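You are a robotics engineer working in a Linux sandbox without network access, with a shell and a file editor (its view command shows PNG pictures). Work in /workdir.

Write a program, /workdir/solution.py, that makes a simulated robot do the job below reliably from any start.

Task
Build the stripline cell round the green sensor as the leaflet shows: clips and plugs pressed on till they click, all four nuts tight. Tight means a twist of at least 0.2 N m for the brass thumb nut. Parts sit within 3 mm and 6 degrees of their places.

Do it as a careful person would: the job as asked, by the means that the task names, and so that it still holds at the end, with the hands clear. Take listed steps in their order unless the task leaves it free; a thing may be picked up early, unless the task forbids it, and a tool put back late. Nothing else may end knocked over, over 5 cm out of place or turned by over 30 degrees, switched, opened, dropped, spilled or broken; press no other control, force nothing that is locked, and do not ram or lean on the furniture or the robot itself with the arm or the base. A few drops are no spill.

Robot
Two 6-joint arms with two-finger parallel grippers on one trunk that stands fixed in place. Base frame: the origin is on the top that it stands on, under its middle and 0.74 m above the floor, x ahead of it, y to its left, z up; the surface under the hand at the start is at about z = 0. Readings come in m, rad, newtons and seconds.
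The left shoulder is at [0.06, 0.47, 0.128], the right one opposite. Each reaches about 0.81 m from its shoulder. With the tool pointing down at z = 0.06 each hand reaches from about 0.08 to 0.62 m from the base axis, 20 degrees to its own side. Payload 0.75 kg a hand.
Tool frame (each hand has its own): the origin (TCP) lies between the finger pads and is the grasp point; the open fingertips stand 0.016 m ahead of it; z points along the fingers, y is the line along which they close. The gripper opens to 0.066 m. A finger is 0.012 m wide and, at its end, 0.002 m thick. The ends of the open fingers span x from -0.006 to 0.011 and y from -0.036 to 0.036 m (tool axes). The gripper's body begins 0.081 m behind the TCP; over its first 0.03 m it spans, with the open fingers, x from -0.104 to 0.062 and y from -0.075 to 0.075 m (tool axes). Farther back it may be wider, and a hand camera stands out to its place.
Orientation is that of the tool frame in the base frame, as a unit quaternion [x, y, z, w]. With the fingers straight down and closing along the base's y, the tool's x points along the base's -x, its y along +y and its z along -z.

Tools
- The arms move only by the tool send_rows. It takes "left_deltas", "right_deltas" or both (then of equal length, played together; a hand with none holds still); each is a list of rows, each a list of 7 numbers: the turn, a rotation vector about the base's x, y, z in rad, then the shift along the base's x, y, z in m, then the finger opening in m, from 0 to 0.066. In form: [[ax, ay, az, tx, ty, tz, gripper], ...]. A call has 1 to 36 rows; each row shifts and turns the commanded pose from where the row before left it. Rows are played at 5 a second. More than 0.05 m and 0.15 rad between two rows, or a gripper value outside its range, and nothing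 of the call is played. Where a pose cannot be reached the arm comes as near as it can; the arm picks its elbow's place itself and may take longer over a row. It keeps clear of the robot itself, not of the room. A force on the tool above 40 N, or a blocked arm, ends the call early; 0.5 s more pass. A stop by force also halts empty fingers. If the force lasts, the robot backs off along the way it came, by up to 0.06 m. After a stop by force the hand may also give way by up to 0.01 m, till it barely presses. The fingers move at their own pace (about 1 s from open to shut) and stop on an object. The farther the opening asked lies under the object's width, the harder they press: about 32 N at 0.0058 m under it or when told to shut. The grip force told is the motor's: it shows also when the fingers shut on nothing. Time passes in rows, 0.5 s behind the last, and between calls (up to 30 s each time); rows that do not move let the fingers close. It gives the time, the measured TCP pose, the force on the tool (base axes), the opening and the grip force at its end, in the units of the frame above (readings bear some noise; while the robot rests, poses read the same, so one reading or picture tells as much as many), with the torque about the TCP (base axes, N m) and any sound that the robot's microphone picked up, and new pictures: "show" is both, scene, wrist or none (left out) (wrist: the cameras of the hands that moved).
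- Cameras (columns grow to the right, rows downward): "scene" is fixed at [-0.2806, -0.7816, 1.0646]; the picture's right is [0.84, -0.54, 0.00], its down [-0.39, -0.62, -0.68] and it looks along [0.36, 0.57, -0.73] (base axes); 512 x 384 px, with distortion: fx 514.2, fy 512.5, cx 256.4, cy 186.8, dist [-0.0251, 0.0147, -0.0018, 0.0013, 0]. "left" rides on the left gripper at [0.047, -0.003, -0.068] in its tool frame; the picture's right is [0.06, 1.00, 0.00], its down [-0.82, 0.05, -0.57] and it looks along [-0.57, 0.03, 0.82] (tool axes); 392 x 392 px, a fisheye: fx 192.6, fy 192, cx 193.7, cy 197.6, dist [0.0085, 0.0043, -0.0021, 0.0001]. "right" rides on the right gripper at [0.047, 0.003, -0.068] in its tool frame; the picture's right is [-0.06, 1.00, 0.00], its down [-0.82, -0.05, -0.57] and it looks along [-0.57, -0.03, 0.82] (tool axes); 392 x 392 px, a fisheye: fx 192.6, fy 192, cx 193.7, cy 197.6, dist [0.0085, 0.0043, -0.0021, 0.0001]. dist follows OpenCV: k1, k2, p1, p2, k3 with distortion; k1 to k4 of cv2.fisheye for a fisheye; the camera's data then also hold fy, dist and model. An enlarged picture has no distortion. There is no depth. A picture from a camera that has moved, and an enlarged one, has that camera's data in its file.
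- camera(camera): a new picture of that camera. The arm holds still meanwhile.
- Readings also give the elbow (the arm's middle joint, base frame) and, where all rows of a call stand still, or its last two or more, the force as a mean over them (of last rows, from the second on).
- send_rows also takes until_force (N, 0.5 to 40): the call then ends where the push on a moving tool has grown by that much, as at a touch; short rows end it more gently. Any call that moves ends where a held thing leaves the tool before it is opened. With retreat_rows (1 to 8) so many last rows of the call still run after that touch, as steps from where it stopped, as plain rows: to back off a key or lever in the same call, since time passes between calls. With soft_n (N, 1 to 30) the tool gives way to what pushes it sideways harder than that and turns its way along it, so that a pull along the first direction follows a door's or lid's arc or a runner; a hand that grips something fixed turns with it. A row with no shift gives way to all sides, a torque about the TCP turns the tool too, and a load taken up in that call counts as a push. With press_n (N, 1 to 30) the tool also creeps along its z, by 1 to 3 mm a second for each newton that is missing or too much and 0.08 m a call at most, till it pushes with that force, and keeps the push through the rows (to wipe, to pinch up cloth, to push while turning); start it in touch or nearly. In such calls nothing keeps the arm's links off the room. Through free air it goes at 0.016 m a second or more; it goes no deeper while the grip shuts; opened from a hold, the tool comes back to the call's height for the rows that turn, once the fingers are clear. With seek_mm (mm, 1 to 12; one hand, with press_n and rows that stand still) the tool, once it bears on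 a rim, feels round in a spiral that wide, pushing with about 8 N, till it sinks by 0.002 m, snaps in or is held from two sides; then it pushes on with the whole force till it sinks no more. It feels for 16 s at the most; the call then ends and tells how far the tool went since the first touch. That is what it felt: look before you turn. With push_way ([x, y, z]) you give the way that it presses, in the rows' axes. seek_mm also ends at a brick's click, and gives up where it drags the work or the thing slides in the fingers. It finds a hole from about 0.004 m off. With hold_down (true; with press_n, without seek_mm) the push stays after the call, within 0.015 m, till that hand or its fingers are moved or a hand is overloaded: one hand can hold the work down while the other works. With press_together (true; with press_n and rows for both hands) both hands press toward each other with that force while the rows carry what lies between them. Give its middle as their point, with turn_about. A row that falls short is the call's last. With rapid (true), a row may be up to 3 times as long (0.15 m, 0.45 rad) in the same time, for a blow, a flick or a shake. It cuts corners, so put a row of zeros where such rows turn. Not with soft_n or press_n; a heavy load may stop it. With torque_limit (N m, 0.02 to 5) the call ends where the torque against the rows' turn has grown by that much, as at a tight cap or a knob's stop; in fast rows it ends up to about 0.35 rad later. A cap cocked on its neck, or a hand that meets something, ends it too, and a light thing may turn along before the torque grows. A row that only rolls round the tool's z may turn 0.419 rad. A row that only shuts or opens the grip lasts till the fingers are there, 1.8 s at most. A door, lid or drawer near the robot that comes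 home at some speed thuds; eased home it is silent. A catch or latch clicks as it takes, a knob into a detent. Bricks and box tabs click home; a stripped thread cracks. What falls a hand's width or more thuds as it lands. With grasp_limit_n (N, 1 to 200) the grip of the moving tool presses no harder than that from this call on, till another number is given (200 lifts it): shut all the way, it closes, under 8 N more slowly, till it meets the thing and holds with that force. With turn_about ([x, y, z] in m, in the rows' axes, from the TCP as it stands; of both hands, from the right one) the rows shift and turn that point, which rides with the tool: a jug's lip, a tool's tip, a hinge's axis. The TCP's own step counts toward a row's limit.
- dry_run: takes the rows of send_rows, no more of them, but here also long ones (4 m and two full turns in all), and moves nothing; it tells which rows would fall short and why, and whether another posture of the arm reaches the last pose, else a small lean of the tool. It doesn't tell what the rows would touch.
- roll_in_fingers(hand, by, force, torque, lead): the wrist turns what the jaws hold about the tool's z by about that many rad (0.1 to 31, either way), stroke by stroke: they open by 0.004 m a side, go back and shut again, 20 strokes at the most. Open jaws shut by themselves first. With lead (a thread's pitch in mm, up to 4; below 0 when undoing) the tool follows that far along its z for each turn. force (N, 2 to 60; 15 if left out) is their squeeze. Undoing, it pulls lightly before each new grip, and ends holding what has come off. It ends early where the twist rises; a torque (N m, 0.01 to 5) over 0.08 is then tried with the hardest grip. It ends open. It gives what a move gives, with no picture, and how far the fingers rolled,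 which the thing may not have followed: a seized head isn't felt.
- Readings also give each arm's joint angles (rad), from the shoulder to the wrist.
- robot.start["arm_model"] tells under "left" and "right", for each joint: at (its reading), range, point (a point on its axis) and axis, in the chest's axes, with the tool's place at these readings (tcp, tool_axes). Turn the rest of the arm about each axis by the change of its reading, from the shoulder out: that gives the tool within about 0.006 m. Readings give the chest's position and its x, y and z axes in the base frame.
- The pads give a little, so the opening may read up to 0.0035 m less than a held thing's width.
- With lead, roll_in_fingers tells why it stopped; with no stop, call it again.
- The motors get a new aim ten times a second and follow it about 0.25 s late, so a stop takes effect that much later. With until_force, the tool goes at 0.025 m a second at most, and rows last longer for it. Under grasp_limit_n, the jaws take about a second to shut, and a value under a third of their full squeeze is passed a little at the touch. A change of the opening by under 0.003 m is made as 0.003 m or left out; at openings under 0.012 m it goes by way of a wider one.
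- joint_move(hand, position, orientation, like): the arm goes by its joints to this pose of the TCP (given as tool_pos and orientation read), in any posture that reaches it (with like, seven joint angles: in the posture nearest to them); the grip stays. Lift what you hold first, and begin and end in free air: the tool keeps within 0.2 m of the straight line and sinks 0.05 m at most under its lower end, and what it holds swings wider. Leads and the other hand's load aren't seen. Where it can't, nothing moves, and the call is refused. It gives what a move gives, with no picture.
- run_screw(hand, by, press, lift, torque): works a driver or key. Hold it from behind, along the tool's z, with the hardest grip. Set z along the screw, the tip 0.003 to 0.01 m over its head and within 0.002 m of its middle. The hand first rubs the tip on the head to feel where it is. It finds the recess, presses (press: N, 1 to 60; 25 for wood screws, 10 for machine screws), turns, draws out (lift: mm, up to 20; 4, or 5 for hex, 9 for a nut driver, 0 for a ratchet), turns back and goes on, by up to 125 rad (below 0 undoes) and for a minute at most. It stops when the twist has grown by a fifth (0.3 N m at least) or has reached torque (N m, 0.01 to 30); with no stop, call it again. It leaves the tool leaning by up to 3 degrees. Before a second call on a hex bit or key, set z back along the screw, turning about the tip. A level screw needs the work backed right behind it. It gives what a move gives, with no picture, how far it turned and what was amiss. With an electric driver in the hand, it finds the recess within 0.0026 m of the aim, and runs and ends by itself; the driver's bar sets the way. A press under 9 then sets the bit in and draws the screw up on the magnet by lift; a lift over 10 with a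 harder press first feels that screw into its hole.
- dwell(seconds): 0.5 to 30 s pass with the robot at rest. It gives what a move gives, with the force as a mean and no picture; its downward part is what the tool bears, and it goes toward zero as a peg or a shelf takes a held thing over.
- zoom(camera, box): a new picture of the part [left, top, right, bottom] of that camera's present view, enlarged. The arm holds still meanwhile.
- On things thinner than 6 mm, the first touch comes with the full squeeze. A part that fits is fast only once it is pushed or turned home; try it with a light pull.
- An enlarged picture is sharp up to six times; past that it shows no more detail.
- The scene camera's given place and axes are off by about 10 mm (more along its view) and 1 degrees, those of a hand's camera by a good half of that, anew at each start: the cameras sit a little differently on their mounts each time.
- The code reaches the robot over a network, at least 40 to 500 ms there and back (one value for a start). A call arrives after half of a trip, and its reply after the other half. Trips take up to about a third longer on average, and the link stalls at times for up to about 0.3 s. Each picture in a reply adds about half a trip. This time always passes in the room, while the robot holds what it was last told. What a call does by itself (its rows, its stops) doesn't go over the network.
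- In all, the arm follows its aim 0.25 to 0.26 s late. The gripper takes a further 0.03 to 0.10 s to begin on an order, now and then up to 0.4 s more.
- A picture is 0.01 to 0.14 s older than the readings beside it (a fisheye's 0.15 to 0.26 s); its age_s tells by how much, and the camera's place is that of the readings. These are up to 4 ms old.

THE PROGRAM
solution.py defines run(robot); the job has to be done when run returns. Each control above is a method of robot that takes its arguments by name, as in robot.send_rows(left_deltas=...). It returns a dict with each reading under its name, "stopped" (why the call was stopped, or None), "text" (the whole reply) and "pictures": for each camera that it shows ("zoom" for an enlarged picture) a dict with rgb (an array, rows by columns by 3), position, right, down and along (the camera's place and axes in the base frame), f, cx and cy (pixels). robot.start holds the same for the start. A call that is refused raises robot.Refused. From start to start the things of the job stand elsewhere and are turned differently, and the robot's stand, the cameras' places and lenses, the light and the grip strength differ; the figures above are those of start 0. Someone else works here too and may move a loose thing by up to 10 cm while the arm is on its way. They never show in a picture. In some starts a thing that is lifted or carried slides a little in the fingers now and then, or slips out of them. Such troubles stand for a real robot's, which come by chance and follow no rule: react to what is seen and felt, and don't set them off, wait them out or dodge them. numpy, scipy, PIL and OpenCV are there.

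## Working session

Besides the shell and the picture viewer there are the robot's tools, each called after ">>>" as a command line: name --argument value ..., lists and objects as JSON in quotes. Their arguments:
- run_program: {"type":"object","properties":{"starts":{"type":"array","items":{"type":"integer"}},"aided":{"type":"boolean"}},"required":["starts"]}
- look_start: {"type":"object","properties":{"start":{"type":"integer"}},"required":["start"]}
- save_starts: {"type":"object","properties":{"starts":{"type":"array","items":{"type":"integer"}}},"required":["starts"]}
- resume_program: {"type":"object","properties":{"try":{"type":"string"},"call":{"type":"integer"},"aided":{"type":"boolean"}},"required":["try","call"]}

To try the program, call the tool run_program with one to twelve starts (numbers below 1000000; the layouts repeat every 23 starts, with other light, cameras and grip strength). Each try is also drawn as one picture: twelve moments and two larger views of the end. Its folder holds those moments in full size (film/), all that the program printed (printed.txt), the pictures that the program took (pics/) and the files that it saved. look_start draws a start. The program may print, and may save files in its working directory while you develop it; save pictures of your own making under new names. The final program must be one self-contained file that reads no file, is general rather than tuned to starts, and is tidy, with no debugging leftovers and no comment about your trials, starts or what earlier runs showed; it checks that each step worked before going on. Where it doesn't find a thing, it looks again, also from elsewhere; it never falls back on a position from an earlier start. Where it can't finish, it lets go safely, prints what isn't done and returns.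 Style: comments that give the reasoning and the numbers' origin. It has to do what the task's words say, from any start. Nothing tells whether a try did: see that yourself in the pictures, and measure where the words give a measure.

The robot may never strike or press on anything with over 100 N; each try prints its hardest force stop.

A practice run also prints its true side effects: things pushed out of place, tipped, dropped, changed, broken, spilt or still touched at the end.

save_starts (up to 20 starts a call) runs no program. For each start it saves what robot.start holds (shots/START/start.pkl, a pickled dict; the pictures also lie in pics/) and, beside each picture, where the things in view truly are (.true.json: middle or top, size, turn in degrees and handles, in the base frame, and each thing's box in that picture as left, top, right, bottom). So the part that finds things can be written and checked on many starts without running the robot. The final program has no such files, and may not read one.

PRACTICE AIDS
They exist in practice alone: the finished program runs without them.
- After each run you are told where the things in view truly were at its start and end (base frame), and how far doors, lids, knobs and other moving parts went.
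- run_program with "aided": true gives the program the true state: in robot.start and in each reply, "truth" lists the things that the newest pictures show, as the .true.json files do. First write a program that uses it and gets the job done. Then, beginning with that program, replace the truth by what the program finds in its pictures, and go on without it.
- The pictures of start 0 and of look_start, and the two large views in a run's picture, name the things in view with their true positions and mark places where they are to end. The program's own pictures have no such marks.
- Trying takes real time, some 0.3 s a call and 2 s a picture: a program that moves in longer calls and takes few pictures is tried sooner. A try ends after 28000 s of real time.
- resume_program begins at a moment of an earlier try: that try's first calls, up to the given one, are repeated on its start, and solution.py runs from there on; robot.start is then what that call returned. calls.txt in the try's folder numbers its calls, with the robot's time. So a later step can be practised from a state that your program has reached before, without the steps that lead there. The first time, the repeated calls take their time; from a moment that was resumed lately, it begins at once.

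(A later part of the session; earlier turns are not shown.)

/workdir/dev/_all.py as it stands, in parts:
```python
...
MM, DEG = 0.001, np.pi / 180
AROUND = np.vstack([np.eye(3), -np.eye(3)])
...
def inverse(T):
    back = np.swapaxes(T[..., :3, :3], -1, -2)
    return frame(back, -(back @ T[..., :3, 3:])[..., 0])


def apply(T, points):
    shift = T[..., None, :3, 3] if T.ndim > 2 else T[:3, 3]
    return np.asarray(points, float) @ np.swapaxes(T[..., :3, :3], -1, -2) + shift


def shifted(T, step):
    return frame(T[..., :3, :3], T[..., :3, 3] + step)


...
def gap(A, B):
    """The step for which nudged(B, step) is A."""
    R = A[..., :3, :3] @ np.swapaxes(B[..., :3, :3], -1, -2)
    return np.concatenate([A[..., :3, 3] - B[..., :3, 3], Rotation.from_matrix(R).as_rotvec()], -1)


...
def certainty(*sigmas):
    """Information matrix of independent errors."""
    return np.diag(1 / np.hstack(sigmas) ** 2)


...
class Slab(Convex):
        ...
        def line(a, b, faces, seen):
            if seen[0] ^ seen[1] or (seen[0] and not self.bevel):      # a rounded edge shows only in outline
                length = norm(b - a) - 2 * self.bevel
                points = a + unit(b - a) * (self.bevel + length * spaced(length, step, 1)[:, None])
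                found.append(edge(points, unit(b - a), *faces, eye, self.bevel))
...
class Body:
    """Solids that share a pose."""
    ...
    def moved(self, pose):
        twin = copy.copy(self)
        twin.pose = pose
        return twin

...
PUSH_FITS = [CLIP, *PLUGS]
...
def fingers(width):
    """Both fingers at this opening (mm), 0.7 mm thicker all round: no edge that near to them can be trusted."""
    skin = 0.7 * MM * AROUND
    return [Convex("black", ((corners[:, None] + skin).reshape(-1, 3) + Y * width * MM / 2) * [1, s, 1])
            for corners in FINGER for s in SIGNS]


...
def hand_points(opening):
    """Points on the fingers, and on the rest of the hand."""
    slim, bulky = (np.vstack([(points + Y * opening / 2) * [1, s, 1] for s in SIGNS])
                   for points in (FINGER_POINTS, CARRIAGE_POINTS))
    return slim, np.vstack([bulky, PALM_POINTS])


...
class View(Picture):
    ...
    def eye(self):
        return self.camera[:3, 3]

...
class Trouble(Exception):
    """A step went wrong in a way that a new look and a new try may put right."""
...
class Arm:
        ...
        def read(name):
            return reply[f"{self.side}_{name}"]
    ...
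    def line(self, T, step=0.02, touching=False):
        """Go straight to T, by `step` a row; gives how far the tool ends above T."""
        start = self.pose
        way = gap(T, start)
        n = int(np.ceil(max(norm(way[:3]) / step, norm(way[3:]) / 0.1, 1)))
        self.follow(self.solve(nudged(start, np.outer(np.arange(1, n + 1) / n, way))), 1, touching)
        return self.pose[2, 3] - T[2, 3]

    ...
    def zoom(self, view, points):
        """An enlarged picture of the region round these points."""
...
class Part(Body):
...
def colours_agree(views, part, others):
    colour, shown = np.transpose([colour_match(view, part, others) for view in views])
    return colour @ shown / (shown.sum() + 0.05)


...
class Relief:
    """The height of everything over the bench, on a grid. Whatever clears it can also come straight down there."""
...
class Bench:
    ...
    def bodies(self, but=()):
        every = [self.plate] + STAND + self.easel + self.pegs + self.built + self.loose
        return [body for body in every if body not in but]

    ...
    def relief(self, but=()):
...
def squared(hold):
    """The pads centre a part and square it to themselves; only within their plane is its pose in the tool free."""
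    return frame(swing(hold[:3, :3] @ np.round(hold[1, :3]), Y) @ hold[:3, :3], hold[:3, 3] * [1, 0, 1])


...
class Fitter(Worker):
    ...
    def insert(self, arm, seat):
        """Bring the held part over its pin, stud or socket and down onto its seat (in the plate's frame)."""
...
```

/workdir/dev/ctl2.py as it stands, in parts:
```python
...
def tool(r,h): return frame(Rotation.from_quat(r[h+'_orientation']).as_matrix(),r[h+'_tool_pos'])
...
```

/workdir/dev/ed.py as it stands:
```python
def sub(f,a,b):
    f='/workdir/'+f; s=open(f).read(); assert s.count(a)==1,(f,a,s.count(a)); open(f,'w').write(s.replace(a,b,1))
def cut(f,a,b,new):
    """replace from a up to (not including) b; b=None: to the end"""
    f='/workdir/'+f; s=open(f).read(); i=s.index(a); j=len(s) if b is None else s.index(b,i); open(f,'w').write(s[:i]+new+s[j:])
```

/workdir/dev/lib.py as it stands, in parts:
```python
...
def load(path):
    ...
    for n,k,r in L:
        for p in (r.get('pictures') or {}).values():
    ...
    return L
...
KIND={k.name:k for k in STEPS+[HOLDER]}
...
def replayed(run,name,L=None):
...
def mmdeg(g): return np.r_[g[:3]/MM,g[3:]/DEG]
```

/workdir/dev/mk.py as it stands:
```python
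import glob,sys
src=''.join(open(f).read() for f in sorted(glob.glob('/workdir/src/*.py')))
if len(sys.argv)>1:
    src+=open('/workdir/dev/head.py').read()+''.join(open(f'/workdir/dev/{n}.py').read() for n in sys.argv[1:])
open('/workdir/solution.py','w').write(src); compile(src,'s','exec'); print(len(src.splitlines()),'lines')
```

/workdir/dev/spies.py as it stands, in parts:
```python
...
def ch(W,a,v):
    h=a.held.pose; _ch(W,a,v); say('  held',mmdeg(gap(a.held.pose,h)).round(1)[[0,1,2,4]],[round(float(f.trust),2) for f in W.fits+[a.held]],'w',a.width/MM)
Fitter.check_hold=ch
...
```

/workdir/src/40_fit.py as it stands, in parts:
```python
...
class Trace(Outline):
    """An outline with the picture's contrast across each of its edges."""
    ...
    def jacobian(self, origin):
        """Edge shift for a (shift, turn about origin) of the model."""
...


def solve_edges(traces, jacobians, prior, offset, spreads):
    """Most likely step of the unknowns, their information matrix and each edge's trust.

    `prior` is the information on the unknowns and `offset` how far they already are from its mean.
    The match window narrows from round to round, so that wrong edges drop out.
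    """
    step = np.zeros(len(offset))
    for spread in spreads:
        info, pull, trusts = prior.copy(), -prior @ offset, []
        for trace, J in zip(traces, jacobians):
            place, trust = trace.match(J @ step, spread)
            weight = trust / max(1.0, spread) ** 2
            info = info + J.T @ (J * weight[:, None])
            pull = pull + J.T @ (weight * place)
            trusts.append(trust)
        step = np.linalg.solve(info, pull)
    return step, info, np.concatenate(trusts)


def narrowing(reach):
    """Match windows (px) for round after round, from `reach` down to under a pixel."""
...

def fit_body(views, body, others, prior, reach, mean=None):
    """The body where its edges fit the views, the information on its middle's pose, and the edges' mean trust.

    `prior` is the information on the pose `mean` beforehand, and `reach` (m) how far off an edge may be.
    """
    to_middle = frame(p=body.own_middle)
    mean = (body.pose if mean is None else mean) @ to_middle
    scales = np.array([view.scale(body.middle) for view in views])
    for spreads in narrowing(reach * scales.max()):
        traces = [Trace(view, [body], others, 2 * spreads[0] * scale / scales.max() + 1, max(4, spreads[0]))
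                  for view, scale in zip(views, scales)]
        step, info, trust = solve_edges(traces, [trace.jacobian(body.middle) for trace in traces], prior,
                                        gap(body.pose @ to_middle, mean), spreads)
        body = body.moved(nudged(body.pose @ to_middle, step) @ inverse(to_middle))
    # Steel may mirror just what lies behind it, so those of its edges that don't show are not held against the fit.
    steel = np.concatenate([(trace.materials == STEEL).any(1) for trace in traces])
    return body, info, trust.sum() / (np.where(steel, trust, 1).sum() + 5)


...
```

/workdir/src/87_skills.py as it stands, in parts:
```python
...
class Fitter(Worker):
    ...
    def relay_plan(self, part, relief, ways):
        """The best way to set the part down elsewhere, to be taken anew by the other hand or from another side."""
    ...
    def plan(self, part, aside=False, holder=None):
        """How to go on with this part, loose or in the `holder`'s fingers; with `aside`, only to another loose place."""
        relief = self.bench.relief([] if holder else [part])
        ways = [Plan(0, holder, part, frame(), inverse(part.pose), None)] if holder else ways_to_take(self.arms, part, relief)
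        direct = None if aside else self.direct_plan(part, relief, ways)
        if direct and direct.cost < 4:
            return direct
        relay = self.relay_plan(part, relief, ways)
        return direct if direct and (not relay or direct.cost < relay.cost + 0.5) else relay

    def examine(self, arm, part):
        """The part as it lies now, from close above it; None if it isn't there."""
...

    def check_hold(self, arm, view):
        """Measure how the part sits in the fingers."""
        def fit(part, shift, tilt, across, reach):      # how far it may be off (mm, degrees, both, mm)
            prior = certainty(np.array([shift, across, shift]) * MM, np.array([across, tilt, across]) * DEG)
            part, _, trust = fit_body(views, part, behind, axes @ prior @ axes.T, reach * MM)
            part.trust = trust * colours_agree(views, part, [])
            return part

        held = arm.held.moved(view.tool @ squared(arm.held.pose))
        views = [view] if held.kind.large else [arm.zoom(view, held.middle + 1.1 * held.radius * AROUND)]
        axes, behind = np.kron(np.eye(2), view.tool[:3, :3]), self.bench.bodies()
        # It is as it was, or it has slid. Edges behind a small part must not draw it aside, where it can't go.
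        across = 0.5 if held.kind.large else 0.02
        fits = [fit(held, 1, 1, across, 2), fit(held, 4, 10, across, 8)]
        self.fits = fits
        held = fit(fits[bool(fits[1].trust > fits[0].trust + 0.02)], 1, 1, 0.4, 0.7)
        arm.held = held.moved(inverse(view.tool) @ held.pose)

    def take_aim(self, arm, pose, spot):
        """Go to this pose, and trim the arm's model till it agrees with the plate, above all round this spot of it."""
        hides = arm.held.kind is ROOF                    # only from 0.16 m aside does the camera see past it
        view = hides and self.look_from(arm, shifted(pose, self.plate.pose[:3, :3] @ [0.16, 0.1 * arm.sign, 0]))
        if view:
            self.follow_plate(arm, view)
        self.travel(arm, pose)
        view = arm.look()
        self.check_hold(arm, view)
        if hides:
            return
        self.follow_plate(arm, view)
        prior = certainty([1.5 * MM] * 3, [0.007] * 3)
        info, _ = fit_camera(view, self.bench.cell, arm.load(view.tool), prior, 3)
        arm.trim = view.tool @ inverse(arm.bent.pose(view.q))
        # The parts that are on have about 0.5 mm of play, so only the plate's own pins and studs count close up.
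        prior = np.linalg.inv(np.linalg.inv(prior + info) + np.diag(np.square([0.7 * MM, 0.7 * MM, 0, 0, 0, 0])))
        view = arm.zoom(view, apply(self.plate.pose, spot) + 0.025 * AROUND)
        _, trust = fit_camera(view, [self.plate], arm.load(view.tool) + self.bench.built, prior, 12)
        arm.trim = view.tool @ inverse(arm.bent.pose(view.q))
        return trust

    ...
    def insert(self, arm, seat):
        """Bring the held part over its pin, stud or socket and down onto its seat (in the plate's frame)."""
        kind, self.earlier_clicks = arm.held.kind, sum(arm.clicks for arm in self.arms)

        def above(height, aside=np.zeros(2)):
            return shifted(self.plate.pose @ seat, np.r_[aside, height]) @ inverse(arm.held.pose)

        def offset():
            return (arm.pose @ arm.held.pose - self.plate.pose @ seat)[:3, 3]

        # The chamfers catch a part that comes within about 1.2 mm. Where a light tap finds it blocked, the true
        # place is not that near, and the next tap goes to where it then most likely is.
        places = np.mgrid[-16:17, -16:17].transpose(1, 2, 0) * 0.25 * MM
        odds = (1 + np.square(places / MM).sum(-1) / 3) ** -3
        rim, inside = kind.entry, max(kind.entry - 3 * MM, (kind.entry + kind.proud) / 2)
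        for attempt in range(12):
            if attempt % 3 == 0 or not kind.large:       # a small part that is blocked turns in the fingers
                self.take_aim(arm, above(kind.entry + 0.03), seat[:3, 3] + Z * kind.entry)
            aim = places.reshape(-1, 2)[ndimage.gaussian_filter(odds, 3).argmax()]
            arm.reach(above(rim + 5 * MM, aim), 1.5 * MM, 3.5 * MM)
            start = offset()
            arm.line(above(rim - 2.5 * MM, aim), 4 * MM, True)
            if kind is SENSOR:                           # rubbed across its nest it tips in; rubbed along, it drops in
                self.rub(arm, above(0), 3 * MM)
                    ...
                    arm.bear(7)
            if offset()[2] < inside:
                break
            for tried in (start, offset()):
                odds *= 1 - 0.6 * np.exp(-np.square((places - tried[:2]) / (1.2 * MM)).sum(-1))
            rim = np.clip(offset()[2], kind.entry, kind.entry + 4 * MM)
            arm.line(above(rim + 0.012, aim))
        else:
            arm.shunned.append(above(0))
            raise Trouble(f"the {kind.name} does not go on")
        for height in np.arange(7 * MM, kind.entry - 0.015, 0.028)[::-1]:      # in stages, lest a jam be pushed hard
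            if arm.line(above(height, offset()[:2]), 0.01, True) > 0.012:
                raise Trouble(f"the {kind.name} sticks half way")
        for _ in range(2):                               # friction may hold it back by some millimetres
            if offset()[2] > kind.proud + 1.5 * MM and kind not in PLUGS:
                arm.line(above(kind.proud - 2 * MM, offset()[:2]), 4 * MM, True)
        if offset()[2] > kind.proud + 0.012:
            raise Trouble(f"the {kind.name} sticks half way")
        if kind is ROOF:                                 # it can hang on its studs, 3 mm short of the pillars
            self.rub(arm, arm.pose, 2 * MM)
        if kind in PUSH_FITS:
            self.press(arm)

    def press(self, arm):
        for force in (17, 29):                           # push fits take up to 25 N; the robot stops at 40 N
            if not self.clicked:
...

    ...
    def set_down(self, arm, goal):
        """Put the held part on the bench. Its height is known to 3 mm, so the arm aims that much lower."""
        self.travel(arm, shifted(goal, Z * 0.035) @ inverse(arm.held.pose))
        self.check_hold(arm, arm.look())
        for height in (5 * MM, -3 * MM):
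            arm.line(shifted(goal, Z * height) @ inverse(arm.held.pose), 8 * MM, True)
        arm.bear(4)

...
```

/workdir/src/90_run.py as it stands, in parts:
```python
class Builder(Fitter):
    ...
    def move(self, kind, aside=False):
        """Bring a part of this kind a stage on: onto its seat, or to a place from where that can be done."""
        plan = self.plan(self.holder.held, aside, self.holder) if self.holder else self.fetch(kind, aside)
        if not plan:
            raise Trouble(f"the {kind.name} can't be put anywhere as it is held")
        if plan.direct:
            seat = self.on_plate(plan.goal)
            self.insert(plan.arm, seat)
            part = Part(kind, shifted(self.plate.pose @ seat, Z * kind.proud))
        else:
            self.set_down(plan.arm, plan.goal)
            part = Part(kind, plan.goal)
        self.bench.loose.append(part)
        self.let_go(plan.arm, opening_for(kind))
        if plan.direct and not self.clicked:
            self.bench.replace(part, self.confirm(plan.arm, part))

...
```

```bash
cd /workdir && rm tmp/holds.pkl && cat > tmp/e.py <<'EOF'
import sys; sys.path.insert(0,'dev')
from ed import *
f='src/40_fit.py'
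sub(f,'''def solve_edges(traces, jacobians, prior, offset, spreads):''','''def solve_edges(traces, jacobians, prior, offset, spreads, noise=1.0):''')
sub(f,'''    The match window narrows from round to round, so that wrong edges drop out.
''','''    The match window narrows from round to round, so that wrong edges drop out. Each is off by `noise` px at least.
''')
sub(f,'weight = trust / max(1.0, spread) ** 2','weight = trust / max(noise, spread) ** 2')
sub(f,'def fit_body(views, body, others, prior, reach, mean=None):','def fit_body(views, body, others, prior, reach, mean=None, rough=0.0):')
sub(f,'''and `reach` (m) how far off an edge may be.
''','''and `reach` (m) how far off an edge may be.
    The model's own shape is off by `rough` (m). That is the same along a whole arc, so it doesn't average out.
''')
sub(f,'''    for spreads in narrowing(reach * scales.max()):
        traces = [Trace(view, [body], others, 2 * spreads[0] * scale / scales.max() + 1, max(4, spreads[0]))
                  for view, scale in zip(views, scales)]
        step, info, trust = solve_edges(traces, [trace.jacobian(body.middle) for trace in traces], prior,
                                        gap(body.pose @ to_middle, mean), spreads)
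''','''    for spreads in narrowing(reach * scales.max()):
        spreads = np.maximum(spreads, rough * scales.max())
        traces = [Trace(view, [body], others, 2 * spreads[0] * scale / scales.max() + 1, max(4, spreads[0]))
                  for view, scale in zip(views, scales)]
        noise = max(1.0, rough * scales.max() * np.sqrt(sum(trace.count for trace in traces) / 4))
        step, info, trust = solve_edges(traces, [trace.jacobian(body.middle) for trace in traces], prior,
                                        gap(body.pose @ to_middle, mean), spreads, noise)
''')
EOF
python tmp/e.py && cat > dev/t49.py <<'EOF'
import sys; sys.path.insert(0,'dev')
from lib import *
np.set_printoptions(precision=1,suppress=True,linewidth=200,sign=' ',floatmode='fixed')
C=pickle.load(open('tmp/holds1.pkl','rb'))+pickle.load(open('tmp/holds2.pkl','rb'))
C.sort(key=lambda c:c['kind'])
def hold(c,start,rough=0.15,ac=0.3):
    v=c['zoom']; k=KIND[c['kind']]; behind=[Body(s,p) for s,p in c['behind']]; axes=np.kron(np.eye(2),v.tool[:3,:3])
    def fit(part, shift, tilt, reach):
        prior = certainty(np.array([shift, ac, shift]) * MM, np.array([0.5, tilt, 0.5]) * DEG)
        part, _, trust = fit_body([v], part, behind, axes @ prior @ axes.T, reach * MM, rough=rough*MM); part.trust = trust * colours_agree([v], part, []); return part
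    p=Part(k,v.tool@squared(start))
    return [fit(p,1.5,1,2),fit(p,5,2,8),fit(p,4,10,8)]
if __name__=='__main__':
  for c in C:
    v=c['zoom']; d=lambda T:mmdeg(gap(T,c['before']))[[0,1,2,4]]
    print(c['run'][:3],c['run'][9:],c['i'],c['kind'][:6],d(c['after']),'|',*[f"{d(inverse(v.tool)@q.pose)}{q.trust:.2f}" for q in hold(c,c['before'])])
EOF
python dev/t49.py | sed 's/  */ /g; s/\[ /[/g'
```

```text
044 4 476 blue p [1.6 0.8 -1.5 -0.2] | [1.5 0.3 -1.3 -0.3]0.67 [1.9 0.3 -1.8 -0.1]0.67 [1.9 0.3 -1.8 -0.1]0.67
043 13 542 blue p [1.3 0.0 -2.1 -1.4] | [1.3 0.0 -2.0 -0.5]0.77 [1.3 0.1 -2.2 -0.9]0.77 [1.2 0.1 -2.3 -1.5]0.78
044 4 136 clip [1.1 0.3 -4.4 -7.8] | [0.2 0.5 -1.7 0.1]0.69 [0.5 0.5 -2.1 -0.2]0.68 [0.6 0.4 -2.7 -2.7]0.68
044 4 146 clip [0.2 0.1 0.0 0.1] | [0.2 -0.0 -0.0 0.0]0.70 [0.2 -0.0 -0.1 -0.1]0.70 [0.3 -0.1 -0.4 -0.9]0.69
044 4 182 clip [0.3 0.6 -1.3 1.4] | [0.0 0.5 -0.9 -0.0]0.72 [0.1 0.5 -1.1 0.1]0.72 [0.2 0.5 -1.1 0.4]0.72
042 0 155 clip [0.3 0.3 -2.6 -2.0] | [-0.1 0.3 -1.5 0.2]0.71 [0.1 0.3 -1.8 0.1]0.71 [0.0 0.3 -1.5 1.0]0.71
042 0 176 clip [0.4 0.3 -3.3 -7.1] | [0.1 0.3 -1.2 0.1]0.70 [0.2 0.3 -1.5 0.0]0.70 [0.2 0.3 -1.3 0.9]0.70
043 6 220 clip [0.2 0.3 -0.8 1.9] | [0.3 0.2 -1.1 0.2]0.72 [0.4 0.2 -1.3 0.1]0.72 [0.3 0.2 -0.8 1.7]0.72
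043 6 259 clip [-0.3 0.2 -1.2 0.1] | [-0.5 0.2 -1.0 0.0]0.74 [-0.4 0.2 -1.2 0.0]0.73 [-0.3 0.2 -1.1 0.5]0.73
043 13 186 clip [0.8 0.4 -2.3 0.5] | [0.6 0.3 -1.9 0.2]0.73 [0.8 0.3 -2.3 0.1]0.73 [0.8 0.3 -2.0 1.7]0.74
043 13 225 clip [1.0 0.3 -0.8 -0.1] | [0.8 0.2 -0.5 -0.0]0.72 [0.9 0.2 -0.7 -0.1]0.72 [1.9 0.1 -2.0 -10.8]0.43
042 5 141 clip [0.1 0.3 -1.5 -1.1] | [-0.2 0.2 -1.1 0.1]0.75 [-0.1 0.2 -1.2 0.1]0.75 [-0.1 0.2 -1.0 1.0]0.75
042 5 161 clip [0.6 0.3 -1.7 0.6] | [0.4 0.1 -1.5 0.2]0.73 [0.6 0.1 -1.8 0.0]0.74 [0.5 0.1 -1.6 1.0]0.74
044 7 78 insula [-1.1 0.4 1.4 0.1] | [-0.8 0.3 0.8 -0.1]0.66 [-1.0 0.3 1.2 0.0]0.67 [-1.0 0.3 1.2 0.0]0.67
044 7 100 insula [1.4 0.4 1.9 3.4] | [1.5 0.2 0.2 1.5]0.45 [1.2 0.3 1.6 3.1]0.67 [1.3 0.3 1.7 3.3]0.68
044 4 77 insula [-0.3 0.2 1.6 -0.3] | [0.0 0.1 1.4 -0.2]0.62 [-0.1 0.1 1.6 -0.2]0.62 [-0.1 0.1 1.6 -0.2]0.62
044 4 99 insula [-0.3 0.6 -0.2 0.2] | [-0.3 0.4 -0.6 0.2]0.67 [-0.3 0.4 -0.6 0.2]0.67 [-0.3 0.4 -0.6 0.2]0.67
042 0 78 insula [-0.3 0.4 -0.2 -0.0] | [-0.3 0.3 -0.1 -0.0]0.67 [-0.3 0.3 -0.1 -0.0]0.67 [-0.3 0.3 -0.1 -0.0]0.67
042 0 101 insula [-0.9 0.2 0.4 0.1] | [-0.9 0.2 0.2 0.0]0.68 [-0.9 0.2 0.4 0.1]0.68 [-0.9 0.2 0.4 0.1]0.68
043 6 78 insula [-0.1 0.1 -0.0 0.1] | [-0.1 0.2 0.1 0.1]0.72 [-0.1 0.2 0.1 0.1]0.72 [-0.1 0.2 0.1 0.1]0.72
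043 6 101 insula [-0.1 0.5 0.5 -0.3] | [-0.2 0.3 0.4 -0.2]0.66 [-0.2 0.3 0.4 -0.3]0.66 [4.5 -0.2 -8.1 23.3]0.47
043 13 118 insula [-0.2 0.4 0.7 0.1] | [-0.2 0.3 0.5 0.0]0.64 [-0.2 0.3 0.7 0.0]0.64 [-0.2 0.3 0.6 0.0]0.64
043 13 145 insula [0.3 0.2 0.5 -0.1] | [0.4 0.2 0.6 -0.1]0.68 [0.4 0.2 0.6 -0.1]0.68 [0.4 0.2 0.6 -0.1]0.68
042 5 80 insula [-0.8 0.3 -0.2 -0.1] | [-0.8 0.2 -0.4 -0.1]0.66 [-0.9 0.2 -0.4 -0.1]0.66 [-0.9 0.2 -0.4 -0.1]0.66
042 5 101 insula [-0.5 0.1 -0.1 0.4] | [-0.6 0.2 -0.1 0.3]0.71 [-0.6 0.2 -0.0 0.4]0.71 [-0.6 0.2 -0.0 0.4]0.71
044 4 359 nut [-0.0 -0.0 2.7 0.3] | [0.3 0.0 2.2 0.2]0.56 [0.1 0.0 2.6 0.2]0.57 [0.2 0.0 2.6 0.4]0.57
044 4 379 nut [-0.9 -0.1 1.1 -0.0] | [-0.7 0.0 0.7 0.1]0.63 [-0.8 0.0 0.9 -0.0]0.63 [-2.9 0.1 -1.9 -20.5]0.43
044 4 389 nut [-1.0 0.3 -1.0 -5.4] | [-0.0 0.1 -0.9 -0.2]0.39 [-0.2 0.1 -1.3 -3.4]0.55 [-0.8 0.1 -1.1 -5.3]0.63
044 4 408 nut [-0.7 0.0 1.5 0.1] | [-0.6 0.1 1.2 0.1]0.65 [-0.7 0.1 1.4 0.1]0.65 [-3.0 0.2 -1.3 -21.7]0.42
044 4 418 nut [0.0 -0.1 -0.1 -0.0] | [0.0 0.1 -0.1 -0.0]0.65 [0.0 0.1 -0.1 -0.1]0.65 [-2.2 0.1 -2.8 -21.9]0.42
044 4 440 nut [0.1 0.3 1.2 -0.1] | [0.1 0.0 0.9 -0.0]0.57 [0.0 0.0 1.1 -0.1]0.57 [-0.2 -0.0 2.4 1.8]0.45
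044 4 451 nut [1.4 -0.2 -0.5 7.1] | [0.2 -0.2 -0.7 0.2]0.38 [0.4 -0.2 -0.8 0.5]0.38 [1.3 -0.2 -0.5 6.9]0.61
043 13 437 nut [0.3 0.0 -0.1 -0.2] | [0.3 0.1 0.0 -0.1]0.67 [0.3 0.1 -0.0 -0.1]0.67 [-1.9 0.2 -2.4 -20.8]0.42
043 13 457 nut [0.3 0.1 0.4 -0.1] | [0.4 0.1 0.3 -0.1]0.66 [0.4 0.1 0.3 -0.1]0.66 [-1.7 0.2 -2.2 -20.5]0.42
043 13 484 nut [0.1 -0.2 1.1 -0.1] | [0.3 0.1 1.0 -0.0]0.67 [0.2 0.1 1.1 -0.1]0.68 [0.2 0.1 1.1 -0.1]0.68
043 13 511 nut [-0.3 -0.0 0.6 -0.1] | [-0.1 0.0 0.4 -0.1]0.62 [-0.2 0.0 0.4 -0.1]0.61 [-0.2 0.0 0.4 -0.2]0.62
044 4 205 pillar [-0.7 1.1 -0.1 0.0] | [-0.5 0.7 -0.4 -0.0]0.47 [-0.5 0.7 -0.4 -0.1]0.47 [-0.5 0.7 -0.4 -0.1]0.47
044 4 240 pillar [2.6 -0.3 -0.1 2.6] | [2.4 -0.3 -0.4 2.1]0.63 [2.7 -0.3 -0.3 2.5]0.65 [2.7 -0.4 -0.1 2.6]0.65
044 4 268 pillar [0.7 0.3 -0.1 0.3] | [0.6 0.2 -0.2 0.2]0.64 [0.7 0.2 -0.3 0.2]0.64 [0.7 0.2 -0.2 0.2]0.64
044 4 294 pillar [0.7 0.1 -0.3 0.4] | [0.7 0.1 -0.4 0.3]0.70 [0.7 0.1 -0.5 0.3]0.70 [0.7 0.1 -0.5 0.3]0.70
044 4 305 pillar [3.5 1.1 0.7 3.2] | [3.2 0.8 0.2 2.8]0.63 [3.5 0.8 0.4 3.1]0.67 [3.6 0.8 0.5 3.3]0.67
042 0 199 pillar [-0.8 -0.4 0.8 0.0] | [-0.7 -0.2 0.5 -0.0]0.66 [-0.8 -0.2 0.7 0.0]0.65 [-0.8 -0.2 0.7 0.0]0.65
042 0 228 pillar [-0.0 0.7 0.4 -0.2] | [0.1 0.6 0.3 -0.2]0.59 [0.0 0.6 0.4 -0.2]0.59 [0.0 0.6 0.3 -0.2]0.60
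042 0 369 pillar [0.3 4.7 -0.2 -0.1] | [0.2 4.6 -0.2 -0.1]0.58 [0.2 4.6 -0.2 -0.1]0.58 [0.2 4.6 -0.2 -0.1]0.58
042 0 396 pillar [0.7 0.8 0.1 0.1] | [0.7 0.7 0.1 0.1]0.63 [0.7 0.7 0.1 0.1]0.63 [0.7 0.7 0.1 0.1]0.64
043 6 305 pillar [-0.2 -0.3 0.7 0.0] | [-0.1 -0.2 0.6 0.0]0.69 [-0.2 -0.2 0.7 0.1]0.69 [-0.2 -0.2 0.7 0.0]0.69
043 6 334 pillar [-0.4 0.1 0.2 0.1] | [-0.3 0.1 0.3 0.0]0.71 [-0.4 0.1 0.4 0.1]0.71 [-0.4 0.1 0.4 0.1]0.71
043 13 282 pillar [-0.5 -0.0 0.4 -0.1] | [-0.4 -0.0 0.3 -0.1]0.65 [-0.5 -0.0 0.4 -0.1]0.65 [-0.5 -0.0 0.4 -0.1]0.65
043 13 314 pillar [0.1 0.3 -0.5 -0.0] | [0.1 0.3 -0.2 0.0]0.51 [0.1 0.3 -0.2 0.0]0.51 [0.1 0.3 -0.2 0.0]0.51
043 13 338 pillar [-0.0 0.7 -0.1 -0.1] | [-0.0 0.7 -0.0 -0.1]0.58 [-0.0 0.6 -0.1 -0.2]0.58 [-0.0 0.6 -0.1 -0.2]0.58
043 13 363 pillar [5.0 0.0 -4.2 2.4] | [0.5 0.9 0.1 -0.1]0.64 [0.5 0.9 0.1 -0.1]0.64 [0.4 0.8 0.1 -0.1]0.64
042 5 181 pillar [-0.8 0.4 0.2 0.2] | [-0.8 0.2 0.1 0.1]0.65 [-0.8 0.2 0.2 0.2]0.65 [-0.8 0.2 0.2 0.2]0.65
042 5 202 pillar [-0.4 0.1 0.0 0.0] | [-0.4 0.1 0.0 -0.0]0.48 [-0.5 0.1 0.1 -0.0]0.48 [-0.5 0.1 0.1 -0.0]0.48
042 5 225 pillar [-0.7 0.2 -0.1 -1.0] | [-0.5 0.1 0.1 -0.8]0.47 [-0.5 0.1 -0.0 -1.0]0.48 [-0.6 0.1 -0.0 -1.0]0.48
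042 5 250 pillar [-0.3 0.4 -1.2 0.1] | [-0.4 0.2 -1.0 0.1]0.61 [-0.4 0.2 -1.1 0.1]0.61 [-0.4 0.2 -1.1 0.1]0.61
044 4 497 red pl [1.2 0.1 -0.5 -3.4] | [2.0 0.1 0.1 -0.5]0.67 [1.7 0.1 -0.8 -2.4]0.70 [1.0 0.1 -0.3 -3.6]0.73
043 13 582 red pl [-0.3 0.1 -0.6 -4.2] | [1.0 0.1 -0.2 -0.4]0.71 [0.4 0.1 -1.2 -2.9]0.72 [-0.2 0.1 -0.7 -4.0]0.76
044 4 332 roof [0.1 -0.2 0.3 -0.2] | [0.1 -0.2 0.3 -0.2]0.71 [0.1 -0.2 0.3 -0.2]0.71 [0.1 -0.2 0.3 -0.2]0.71
044 7 53 sensor [-0.1 0.2 9.2 0.7] | [-0.0 0.1 8.7 0.7]0.69 [-0.2 0.1 9.2 0.5]0.71 [-0.2 0.1 9.1 0.8]0.72
044 4 54 sensor [0.0 0.1 0.9 0.4] | [0.0 0.0 0.8 0.2]0.69 [0.0 0.0 0.8 0.3]0.70 [0.0 0.0 0.8 0.4]0.70
042 0 54 sensor [-0.2 0.4 0.6 -0.5] | [-0.3 0.0 0.6 -0.3]0.62 [-0.3 0.0 0.6 -0.5]0.63 [-0.3 0.0 0.7 -0.6]0.63
043 6 53 sensor [-0.2 0.0 -0.0 0.4] | [-0.2 0.1 -0.1 0.2]0.67 [-0.2 0.1 -0.1 0.3]0.67 [-0.2 0.1 -0.1 0.4]0.67
043 13 54 sensor [0.2 0.1 -0.1 0.1] | [0.2 0.0 -0.1 0.0]0.70 [0.2 0.0 -0.1 0.1]0.70 [0.2 0.0 -0.1 0.1]0.70
042 5 52 sensor [0.8 0.1 -0.5 0.1] | [0.8 0.1 -0.6 0.0]0.68 [0.8 0.1 -0.6 0.1]0.69 [0.8 0.1 -0.6 0.1]0.69
044 7 120 strip [0.8 0.0 1.9 -1.4] | [0.3 0.0 1.7 -1.1]0.74 [0.8 0.0 1.9 -1.3]0.74 [0.8 0.0 1.9 -1.4]0.74
044 4 118 strip [0.7 0.0 1.1 -1.1] | [0.3 0.0 1.0 -0.9]0.76 [0.6 0.0 1.1 -1.0]0.76 [0.7 0.0 1.1 -1.1]0.76
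042 0 138 strip [-0.5 -0.1 1.2 -0.9] | [-0.6 -0.1 1.2 -0.8]0.76 [-0.6 -0.1 1.2 -0.9]0.76 [-0.5 -0.1 1.3 -0.9]0.77
043 6 201 strip [0.3 -0.2 1.1 -0.6] | [0.1 -0.1 1.0 -0.5]0.76 [0.2 -0.1 1.1 -0.6]0.76 [0.3 -0.1 1.1 -0.6]0.76
043 13 167 strip [-0.7 -0.0 1.7 -0.4] | [-0.6 -0.0 1.7 -0.4]0.77 [-0.8 -0.0 1.7 -0.4]0.77 [-0.7 -0.0 1.7 -0.4]0.77
042 5 124 strip [-0.3 -0.1 0.8 -0.4] | [-0.3 -0.1 0.8 -0.4]0.76 [-0.3 -0.1 0.8 -0.4]0.77 [-0.2 -0.1 0.8 -0.4]0.76
```

```bash
cd /workdir && cat > tmp/e.py <<'EOF'
import sys; sys.path.insert(0,'dev')
from ed import *
f='src/87_skills.py'
s=open(f).read()
a=s.index('    def check_hold('); b=s.index('    def take_aim(')
s=s[:a]+'''    def check_hold(self, arm, view):
        """Measure how the part sits in the fingers."""
        def fit(shift, tilt, reach):                     # how far it may be off within the pads' plane (mm, degrees, mm)
            prior = certainty(np.array([shift, 0.3, shift]) * MM, np.array([0.5, tilt, 0.5]) * DEG)
            part, _, trust = fit_body(views, held, behind, axes @ prior @ axes.T, reach * MM, rough=0.15 * MM)
            part.trust = trust * colours_agree(views, part, [])
            return part

        held = arm.held.moved(view.tool @ squared(arm.held.pose))
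        views = [view] if held.kind.large else [arm.zoom(view, held.middle + 1.1 * held.radius * AROUND)]
        axes, behind = np.kron(np.eye(2), view.tool[:3, :3]), self.bench.bodies()
        # It is as it was, unless the picture clearly shows that it has turned or slid.
        kept, *slid = fit(1.5, 1, 2), fit(4, 10, 3), fit(6, 10, 8)
        self.fits = [kept] + slid
        held = max(kept, *slid, key=lambda part: part.trust + 0.015 * (part is kept))
        arm.held = held.moved(inverse(view.tool) @ held.pose)

'''+s[b:]
open(f,'w').write(s)
sub(f,'''        """Bring the held part over its pin, stud or socket and down onto its seat (in the plate's frame)."""
''','''        """Bring the held part down onto its seat (in the plate's frame); gives False if it doesn't find the way on."""
''')
sub(f,'for attempt in range(12):','for attempt in range(9):')
sub(f,'''            arm.shunned.append(above(0))
            raise Trouble(f"the {kind.name} does not go on")
''','''            arm.shunned.append(above(0))
            return False
''')
sub(f,'''        if kind in PUSH_FITS:
            self.press(arm)

''','''        if kind in PUSH_FITS:
            self.press(arm)
        return True

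''')
sub(f,'''        relay = self.relay_plan(part, relief, ways)
        return direct if''','''        relay = self.relay_plan(part, relief, ways)
        if holder and not relay:                         # it may have slid in so far that the fingertips land first
            relay = self.relay_plan(part, Relief(relief.heights - 8 * MM, []), ways)
        return direct if''')
sub(f,'''        for height in (5 * MM, -3 * MM):
            arm.line(shifted(goal, Z * height) @ inverse(arm.held.pose), 8 * MM, True)
''','''        pose = goal @ inverse(arm.held.pose)
        tips = apply(pose, hand_points(arm.width)[0])[:, 2].min()
        for height in (5 * MM, -3 * MM):
            arm.line(shifted(pose, Z * (height - min(tips, 0))), 8 * MM, True)
''')
f='src/90_run.py'
sub(f,'''            self.insert(plan.arm, seat)
''','''            if not self.insert(plan.arm, seat):          # a new grip may do better
                return self.move(kind, aside=True)
''')
sub('dev/spies.py',"for f in W.fits+[a.held]]","for f in W.fits]")
EOF
python tmp/e.py && sed -i 's/and v\[6\]>0.45 else f. H{v\[:4\]}{v\[6\]}./and max(v[4:7])>0.45 else f" H{v[:4]}{max(v[4:7])}"/' dev/brief.py && grep -n "H{" dev/brief.py
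python dev/mk.py spies noscrew
```

```text
17:            line+=' h' if max(map(abs,v[:3]))<3 and abs(v[3])<4 and max(v[4:7])>0.45 else f" H{v[:4]}{max(v[4:7])}"
2406 lines
```

```bash
cd /workdir && python dev/mk.py spies
```

```text
2405 lines
```

>>> run_program --starts '[7,8]'

```text
start 7: the program ran to its end; ended at 1356 s after 849 calls; force stops 0; side effects: none; picture: runs/045_start7/film.png
truly, at the start (base frame, m): pillar middle [0.378, 0.256, 0.044], turned 180.0 degrees; pillar middle [0.378, 0.204, 0.044], turned 180.0 degrees; pillar middle [0.326, 0.256, 0.044], turned 180.0 degrees; pillar middle [0.326, 0.204, 0.044], turned 180.0 degrees; white insulator middle [0.112, 0.222, 0.017], turned -40.0 degrees; white insulator middle [0.157, 0.246, 0.017], turned 151.0 degrees; green sensor middle [0.55, -0.274, 0.009], turned 158.0 degrees; copper strip middle [0.509, 0.123, 0.013], turned -92.0 degrees; cell roof middle [0.492, -0.117, 0.026], turned -81.0 degrees; brass thumb nut middle [0.033, -0.246, 0.009], turned -169.0 degrees; brass thumb nut middle [0.472, -0.361, 0.009], turned 147.0 degrees; brass thumb nut middle [0.257, -0.422, 0.009], turned 98.0 degrees; brass thumb nut middle [0.121, -0.096, 0.009], turned -100.0 degrees; contact clip middle [0.439, 0.31, 0.008], turned -3.0 degrees; contact clip middle [0.207, 0.306, 0.008], turned 45.0 degrees; blue attenuator middle [0.115, -0.304, 0.009], turned 41.0 degrees
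truly, at the end (base frame, m): pillar middle [0.224, 0.028, 0.048], turned 167.0 degrees; pillar middle [0.337, 0.029, 0.048], turned -119.0 degrees; pillar middle [0.338, -0.074, 0.048], turned -159.0 degrees; pillar middle [0.226, -0.077, 0.048], turned -126.0 degrees; white insulator middle [0.28, 0.066, 0.029], turned 21.0 degrees; white insulator middle [0.283, -0.114, 0.029], turned -12.0 degrees; copper strip middle [0.281, -0.023, 0.047], turned -89.0 degrees; cell roof middle [0.281, -0.024, 0.097], turned -89.0 degrees; brass thumb nut middle [0.224, 0.027, 0.095], turned -139.0 degrees; brass thumb nut middle [0.338, -0.075, 0.095], turned 138.0 degrees; brass thumb nut middle [0.336, 0.029, 0.095], turned 125.0 degrees; brass thumb nut middle [0.226, -0.077, 0.095], turned -110.0 degrees; contact clip middle [0.28, 0.066, 0.056], turned -5.0 degrees; contact clip middle [0.283, -0.114, 0.056], turned -110.0 degrees; blue attenuator middle [0.33, 0.228, 0.017], turned 82.0 degrees; red load middle [0.452, -0.301, 0.009], turned 122.0 degrees
 nut l [-0.5  0.4  0.4 -0.3 -0. ] 0.61 U 93.82
[686] screw [0.33 0.03] 0.0 38.93 8 12 11 4 [4]13 [4]8 [4]9 [4]9 [4]12 [4]7 16 15 *9 *12 *12 *12 *10 *14 *15 *15 *16 *13 *16 *13 *12 *12 *16 *8 *8 *8 *12 *27 29 31 37 43
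[693]   seen nut r [ 0.3 -0.4  1.9 -0.4 -0.1] 0.61 U 88.8
[712] screw [ 0.34 -0.07] 38.77 39.04 10 10 12 13 15 13 9 25 32 39 48
[717]   seen nut r [ 0.4 -0.1  1.3 -0.2 -0.3] 0.57 U 88.25
[739] screw [ 0.22 -0.08] 38.9 39.32 17 9 7 12 32 30 19 20 19 14 10 24 32 53 53
[744]   seen nut r [ 0.3  0.   1.6 -0.2 -0.3] 0.57 U 88.55
[763] screw [0.22 0.03] 39.05 39.42 12 16 13 9 30 26 21 20 13 9 18 29 43 54
[763] CP blue0 1211 1810
[766]   seen blue plug r [-0.6  1.3  0.7  1.6  1.4] 0.83 L 1.46
[769]   seen blue plug r [ 1.   0.2  0.1 -0.  -0. ] 0.81 L 1.62
[769] take blue plug r to [0.13 0.11] 3.12 20 20 [0.114, -0.302, 0.011]
[776]   held [ 0.7  0.  -0.2  2.3] [0.59, 0.62, 0.62] w 15.6
[786]   seen blue plug l [ 1.6  1.3  2.  -1.   0.5] 0.69 L 1.8
[786] take blue plug l direct 2.16 40 50 [0.141, 0.121, 0.011]
[792]     heard: thud | stopped in row 16 (left hand): the held thing left the tool; the commanded pose is now the measured one
[792]   plate [0. 0. 0.] [0.78 0.78 0.78] trim [0. 0. 0. 0. 0. 0.] None
Trouble: the left arm stopped: stopped in row 16 (left hand): the held thing left the tool; the commanded pose is now the measured one
[792] TROUBLE above
[793] CP blue0 1277 1859
[799] hunt blue plug [([0.329, 0.23, 0.014], 'L', 0.66)]
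Trouble: the blue plug lies where it can't be taken
[799] TROUBLE above
[801] CP blue0 1292 1870
[807] hunt blue plug [([0.327, 0.229, 0.018], 'L', 0.72)]
Trouble: the blue plug lies where it can't be taken
[807] TROUBLE above
[809] CP blue0 1303 1878
[815] hunt blue plug [([0.327, 0.229, 0.018], 'L', 0.75)]
Trouble: the blue plug lies where it can't be taken
[815] TROUBLE above
[817] CP blue0 1313 1887
[823] hunt blue plug [([0.327, 0.229, 0.018], 'L', 0.76)]
Trouble: the blue plug lies where it can't be taken
[823] TROUBLE above
[825] CP blue0 1324 1895
[831] hunt blue plug [([0.327, 0.229, 0.018], 'L', 0.76)]
Trouble: the blue plug lies where it can't be taken
[831] TROUBLE above
[833] CP blue0 1334 1904
[839] hunt blue plug [([0.327, 0.229, 0.018], 'L', 0.76)]
Trouble: the blue plug lies where it can't be taken
[839] TROUBLE above
[840] CP blue0 1344 1912
[846] hunt blue plug [([0.327, 0.229, 0.018], 'L', 0.76)]
Trouble: the blue plug lies where it can't be taken
[846] TROUBLE above
Not done: blue plug, red plug

start 8: the program ran to its end; ended at 1599 s after 1058 calls; force stops 0; side effects: none; picture: runs/045_start8/film.png
truly, at the start (base frame, m): pillar middle [0.383, 0.238, 0.044], turned 174.0 degrees; pillar middle [0.377, 0.187, 0.044], turned 174.0 degrees; pillar middle [0.331, 0.243, 0.044], turned 174.0 degrees; pillar middle [0.326, 0.192, 0.044], turned 174.0 degrees; white insulator middle [0.098, 0.157, 0.017], turned 26.0 degrees; white insulator middle [0.399, 0.339, 0.017], turned 48.0 degrees; green sensor middle [0.437, -0.401, 0.009], turned -58.0 degrees; copper strip middle [0.458, 0.163, 0.013], turned -94.0 degrees; cell roof middle [0.465, -0.115, 0.026], turned -90.0 degrees; brass thumb nut middle [0.428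, -0.274, 0.009], turned 105.0 degrees; brass thumb nut middle [0.298, -0.375, 0.009], turned 145.0 degrees; brass thumb nut middle [0.515, -0.282, 0.009], turned -116.0 degrees; brass thumb nut middle [0.074, -0.154, 0.009], turned 77.0 degrees; contact clip middle [0.396, 0.058, 0.008], turned 153.0 degrees; contact clip middle [0.538, 0.022, 0.008], turned -67.0 degrees; blue attenuator middle [0.103, -0.086, 0.009], turned -166.0 degrees
truly, at the end (base frame, m): pillar middle [0.33, 0.034, 0.048], turned 146.0 degrees; pillar middle [0.217, 0.028, 0.048], turned 173.0 degrees; pillar middle [0.335, -0.07, 0.048], turned 178.0 degrees; pillar middle [0.223, -0.076, 0.048], turned 116.0 degrees; white insulator middle [0.281, -0.11, 0.029], turned 44.0 degrees; white insulator middle [0.272, 0.069, 0.029], turned 51.0 degrees; copper strip middle [0.276, -0.02, 0.047], turned -87.0 degrees; cell roof middle [0.276, -0.021, 0.097], turned -87.0 degrees; brass thumb nut middle [0.223, -0.076, 0.095], turned 89.0 degrees; brass thumb nut middle [0.33, 0.034, 0.095], turned 166.0 degrees; brass thumb nut middle [0.335, -0.07, 0.095], turned -143.0 degrees; brass thumb nut middle [0.218, 0.028, 0.095], turned -21.0 degrees; contact clip middle [0.272, 0.069, 0.056], turned 172.0 degrees; contact clip middle [0.281, -0.111, 0.056], turned -80.0 degrees; blue attenuator middle [0.269, 0.118, 0.04], turned 38.0 degrees; red load middle [0.284, -0.161, 0.035], turned -20.0 degrees
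0. ] [0.72 0.73 0.73] trim [-0.  -1.1 -1.5  0.1 -0.   0. ] 0.78
[983]     at [1.1 0.5 8.2] [2.1 0.7 6.7]
[984]     bear 7 [ 0.1  0.1 -1.2] [1.2 0.5 7. ] [-0.7  0.6 10.7]
[985]     bear 7 [ 0.1  0.2 -0.4] [1.3 0.6 6.6] [ 2.6 -0.9 10.9]
[989]   held [ 0.  -0.1  0.2 -0. ] [0.57, 0.57, 0.57] w 15.6
[990]   plate [-0.1 -0.1 -0.1] [0.74 0.74 0.74] trim [-0.1 -0.9 -1.3  0.2 -0.   0. ] 0.75
[992]     at [-0.2 -0.7  8.1] [ 0.2 -0.2  7.2]
[993]     bear 7 [ 0.1  0.2 -1.1] [-0.1 -0.6  7. ] [ 0.2  2.1 11.7]
[994]     bear 7 [ 0.1 -0.1 -0.3] [ 0.  -0.6  6.7] [ 0.6  1.7 14. ]
[998]   held [-0.7  0.  -1.  -3.1] [0.49, 0.55, 0.55] w 15.6
[999]   plate [-0. -0.  0.] [0.74 0.74 0.75] trim [ 0.  -1.  -1.1  0.1  0.   0. ] 0.75
[1002]     at [0.9 0.6 8.1] [0.  1.6 7.8]
[1003]     bear 7 [ 0.2 -0.  -0.4] [1.  0.5 7.7] [ 1.3  0.4 10. ]
[1004]     bear 7 [ 0.   0.  -0.1] [1.  0.5 7.6] [-0.9  1.3  9.4]
[1008]   held [-0.  -0.  -0.1 -0.2] [0.54, 0.54, 0.54] w 15.6
[1009]   plate [-0.   0.1  0. ] [0.76 0.76 0.76] trim [ 0.1 -1.1 -1.2  0.2  0.1 -0. ] 0.75
[1011]     at [-0.  -0.6  7.8] [2.4 0.5 8.6]
[1012]     bear 7 [ 0.   0.  -0.8] [ 0.  -0.6  7. ] [ 0.2  1.6 11.7]
[1013]     bear 7 [ 0.  -0.  -0.1] [-0.  -0.7  7. ] [ 0.2  2.5 13.9]
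[1017]   held [-1.1 -0.  -0.3 -2.9] [0.5, 0.56, 0.56] w 15.6
[1018]   plate [ 0.1 -0.3  0.1] [0.76 0.75 0.76] trim [ 0.1 -0.9 -0.6  0.2  0.   0. ] 0.75
[1021]     at [0.9 0.8 8.8] [2.3 2.3 6.5]
[1022]     bear 7 [ 0.  -0.1 -1.6] [0.9 0.7 7.1] [ 2.9 -1.4 10.4]
[1023]     bear 7 [-0.   0.  -0.4] [0.9 0.7 6.7] [ 2.8  0.1 10.5]
[1027]   held [ 0.1  0.   0.  -0.1] [0.55, 0.56, 0.56] w 15.6
[1028]   plate [-0.3  0.6 -0.1] [0.75 0.75 0.75] trim [ 0.1 -0.6 -1.   0.2  0.2 -0.1] 0.75
[1030]     at [-0.3 -1.3  7.9] [-6.1  7.9  8.2]
[1031]     bear 7 [ 0.   0.4 -1.4] [-0.4 -1.1  6.5] [ 0.6  1.6 10.6]
[1032]     bear 7 [ 0.  -0.1 -0.1] [-0.3 -1.2  6.4] [-1.8  3.3 15. ]
[1033]     heard: snap
[1033]     bear 17 [ 0.3  0.2 -4.7] [ 0.  -1.1  1.7] [ 1.2  1.9 21.9]
[1036] CP red0 1560 2522
[1040]   seen red plug r [0.1 0.2 0.6 1.7 0.3] 0.73 L 1.76
[1040] take red plug r direct 2.21 40 50 [0.294, -0.432, 0.011]
[1048]   held [ 0.8  0.  -1.3 -3.4] [0.72, 0.77, 0.77] w 15.6
[1049]   plate [0.7 1.4 0.4] [0.69 0.69 0.69] trim [-0.   0.   0.4 -0.8  0.2  0.2] 0.75
[1052]     at [1.5 0.9 8.1] [4.1 1.4 6.8]
[1053]     bear 7 [ 0.2 -0.2 -1.8] [1.6 0.7 6.3] [-2.  -3.3 10.6]
[1054]     heard: snap
[1054]     bear 17 [-0.4  0.2 -5.1] [1.5 0.9 1.1] [-5.6 -4.1 21.2]
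The cell is built.
```

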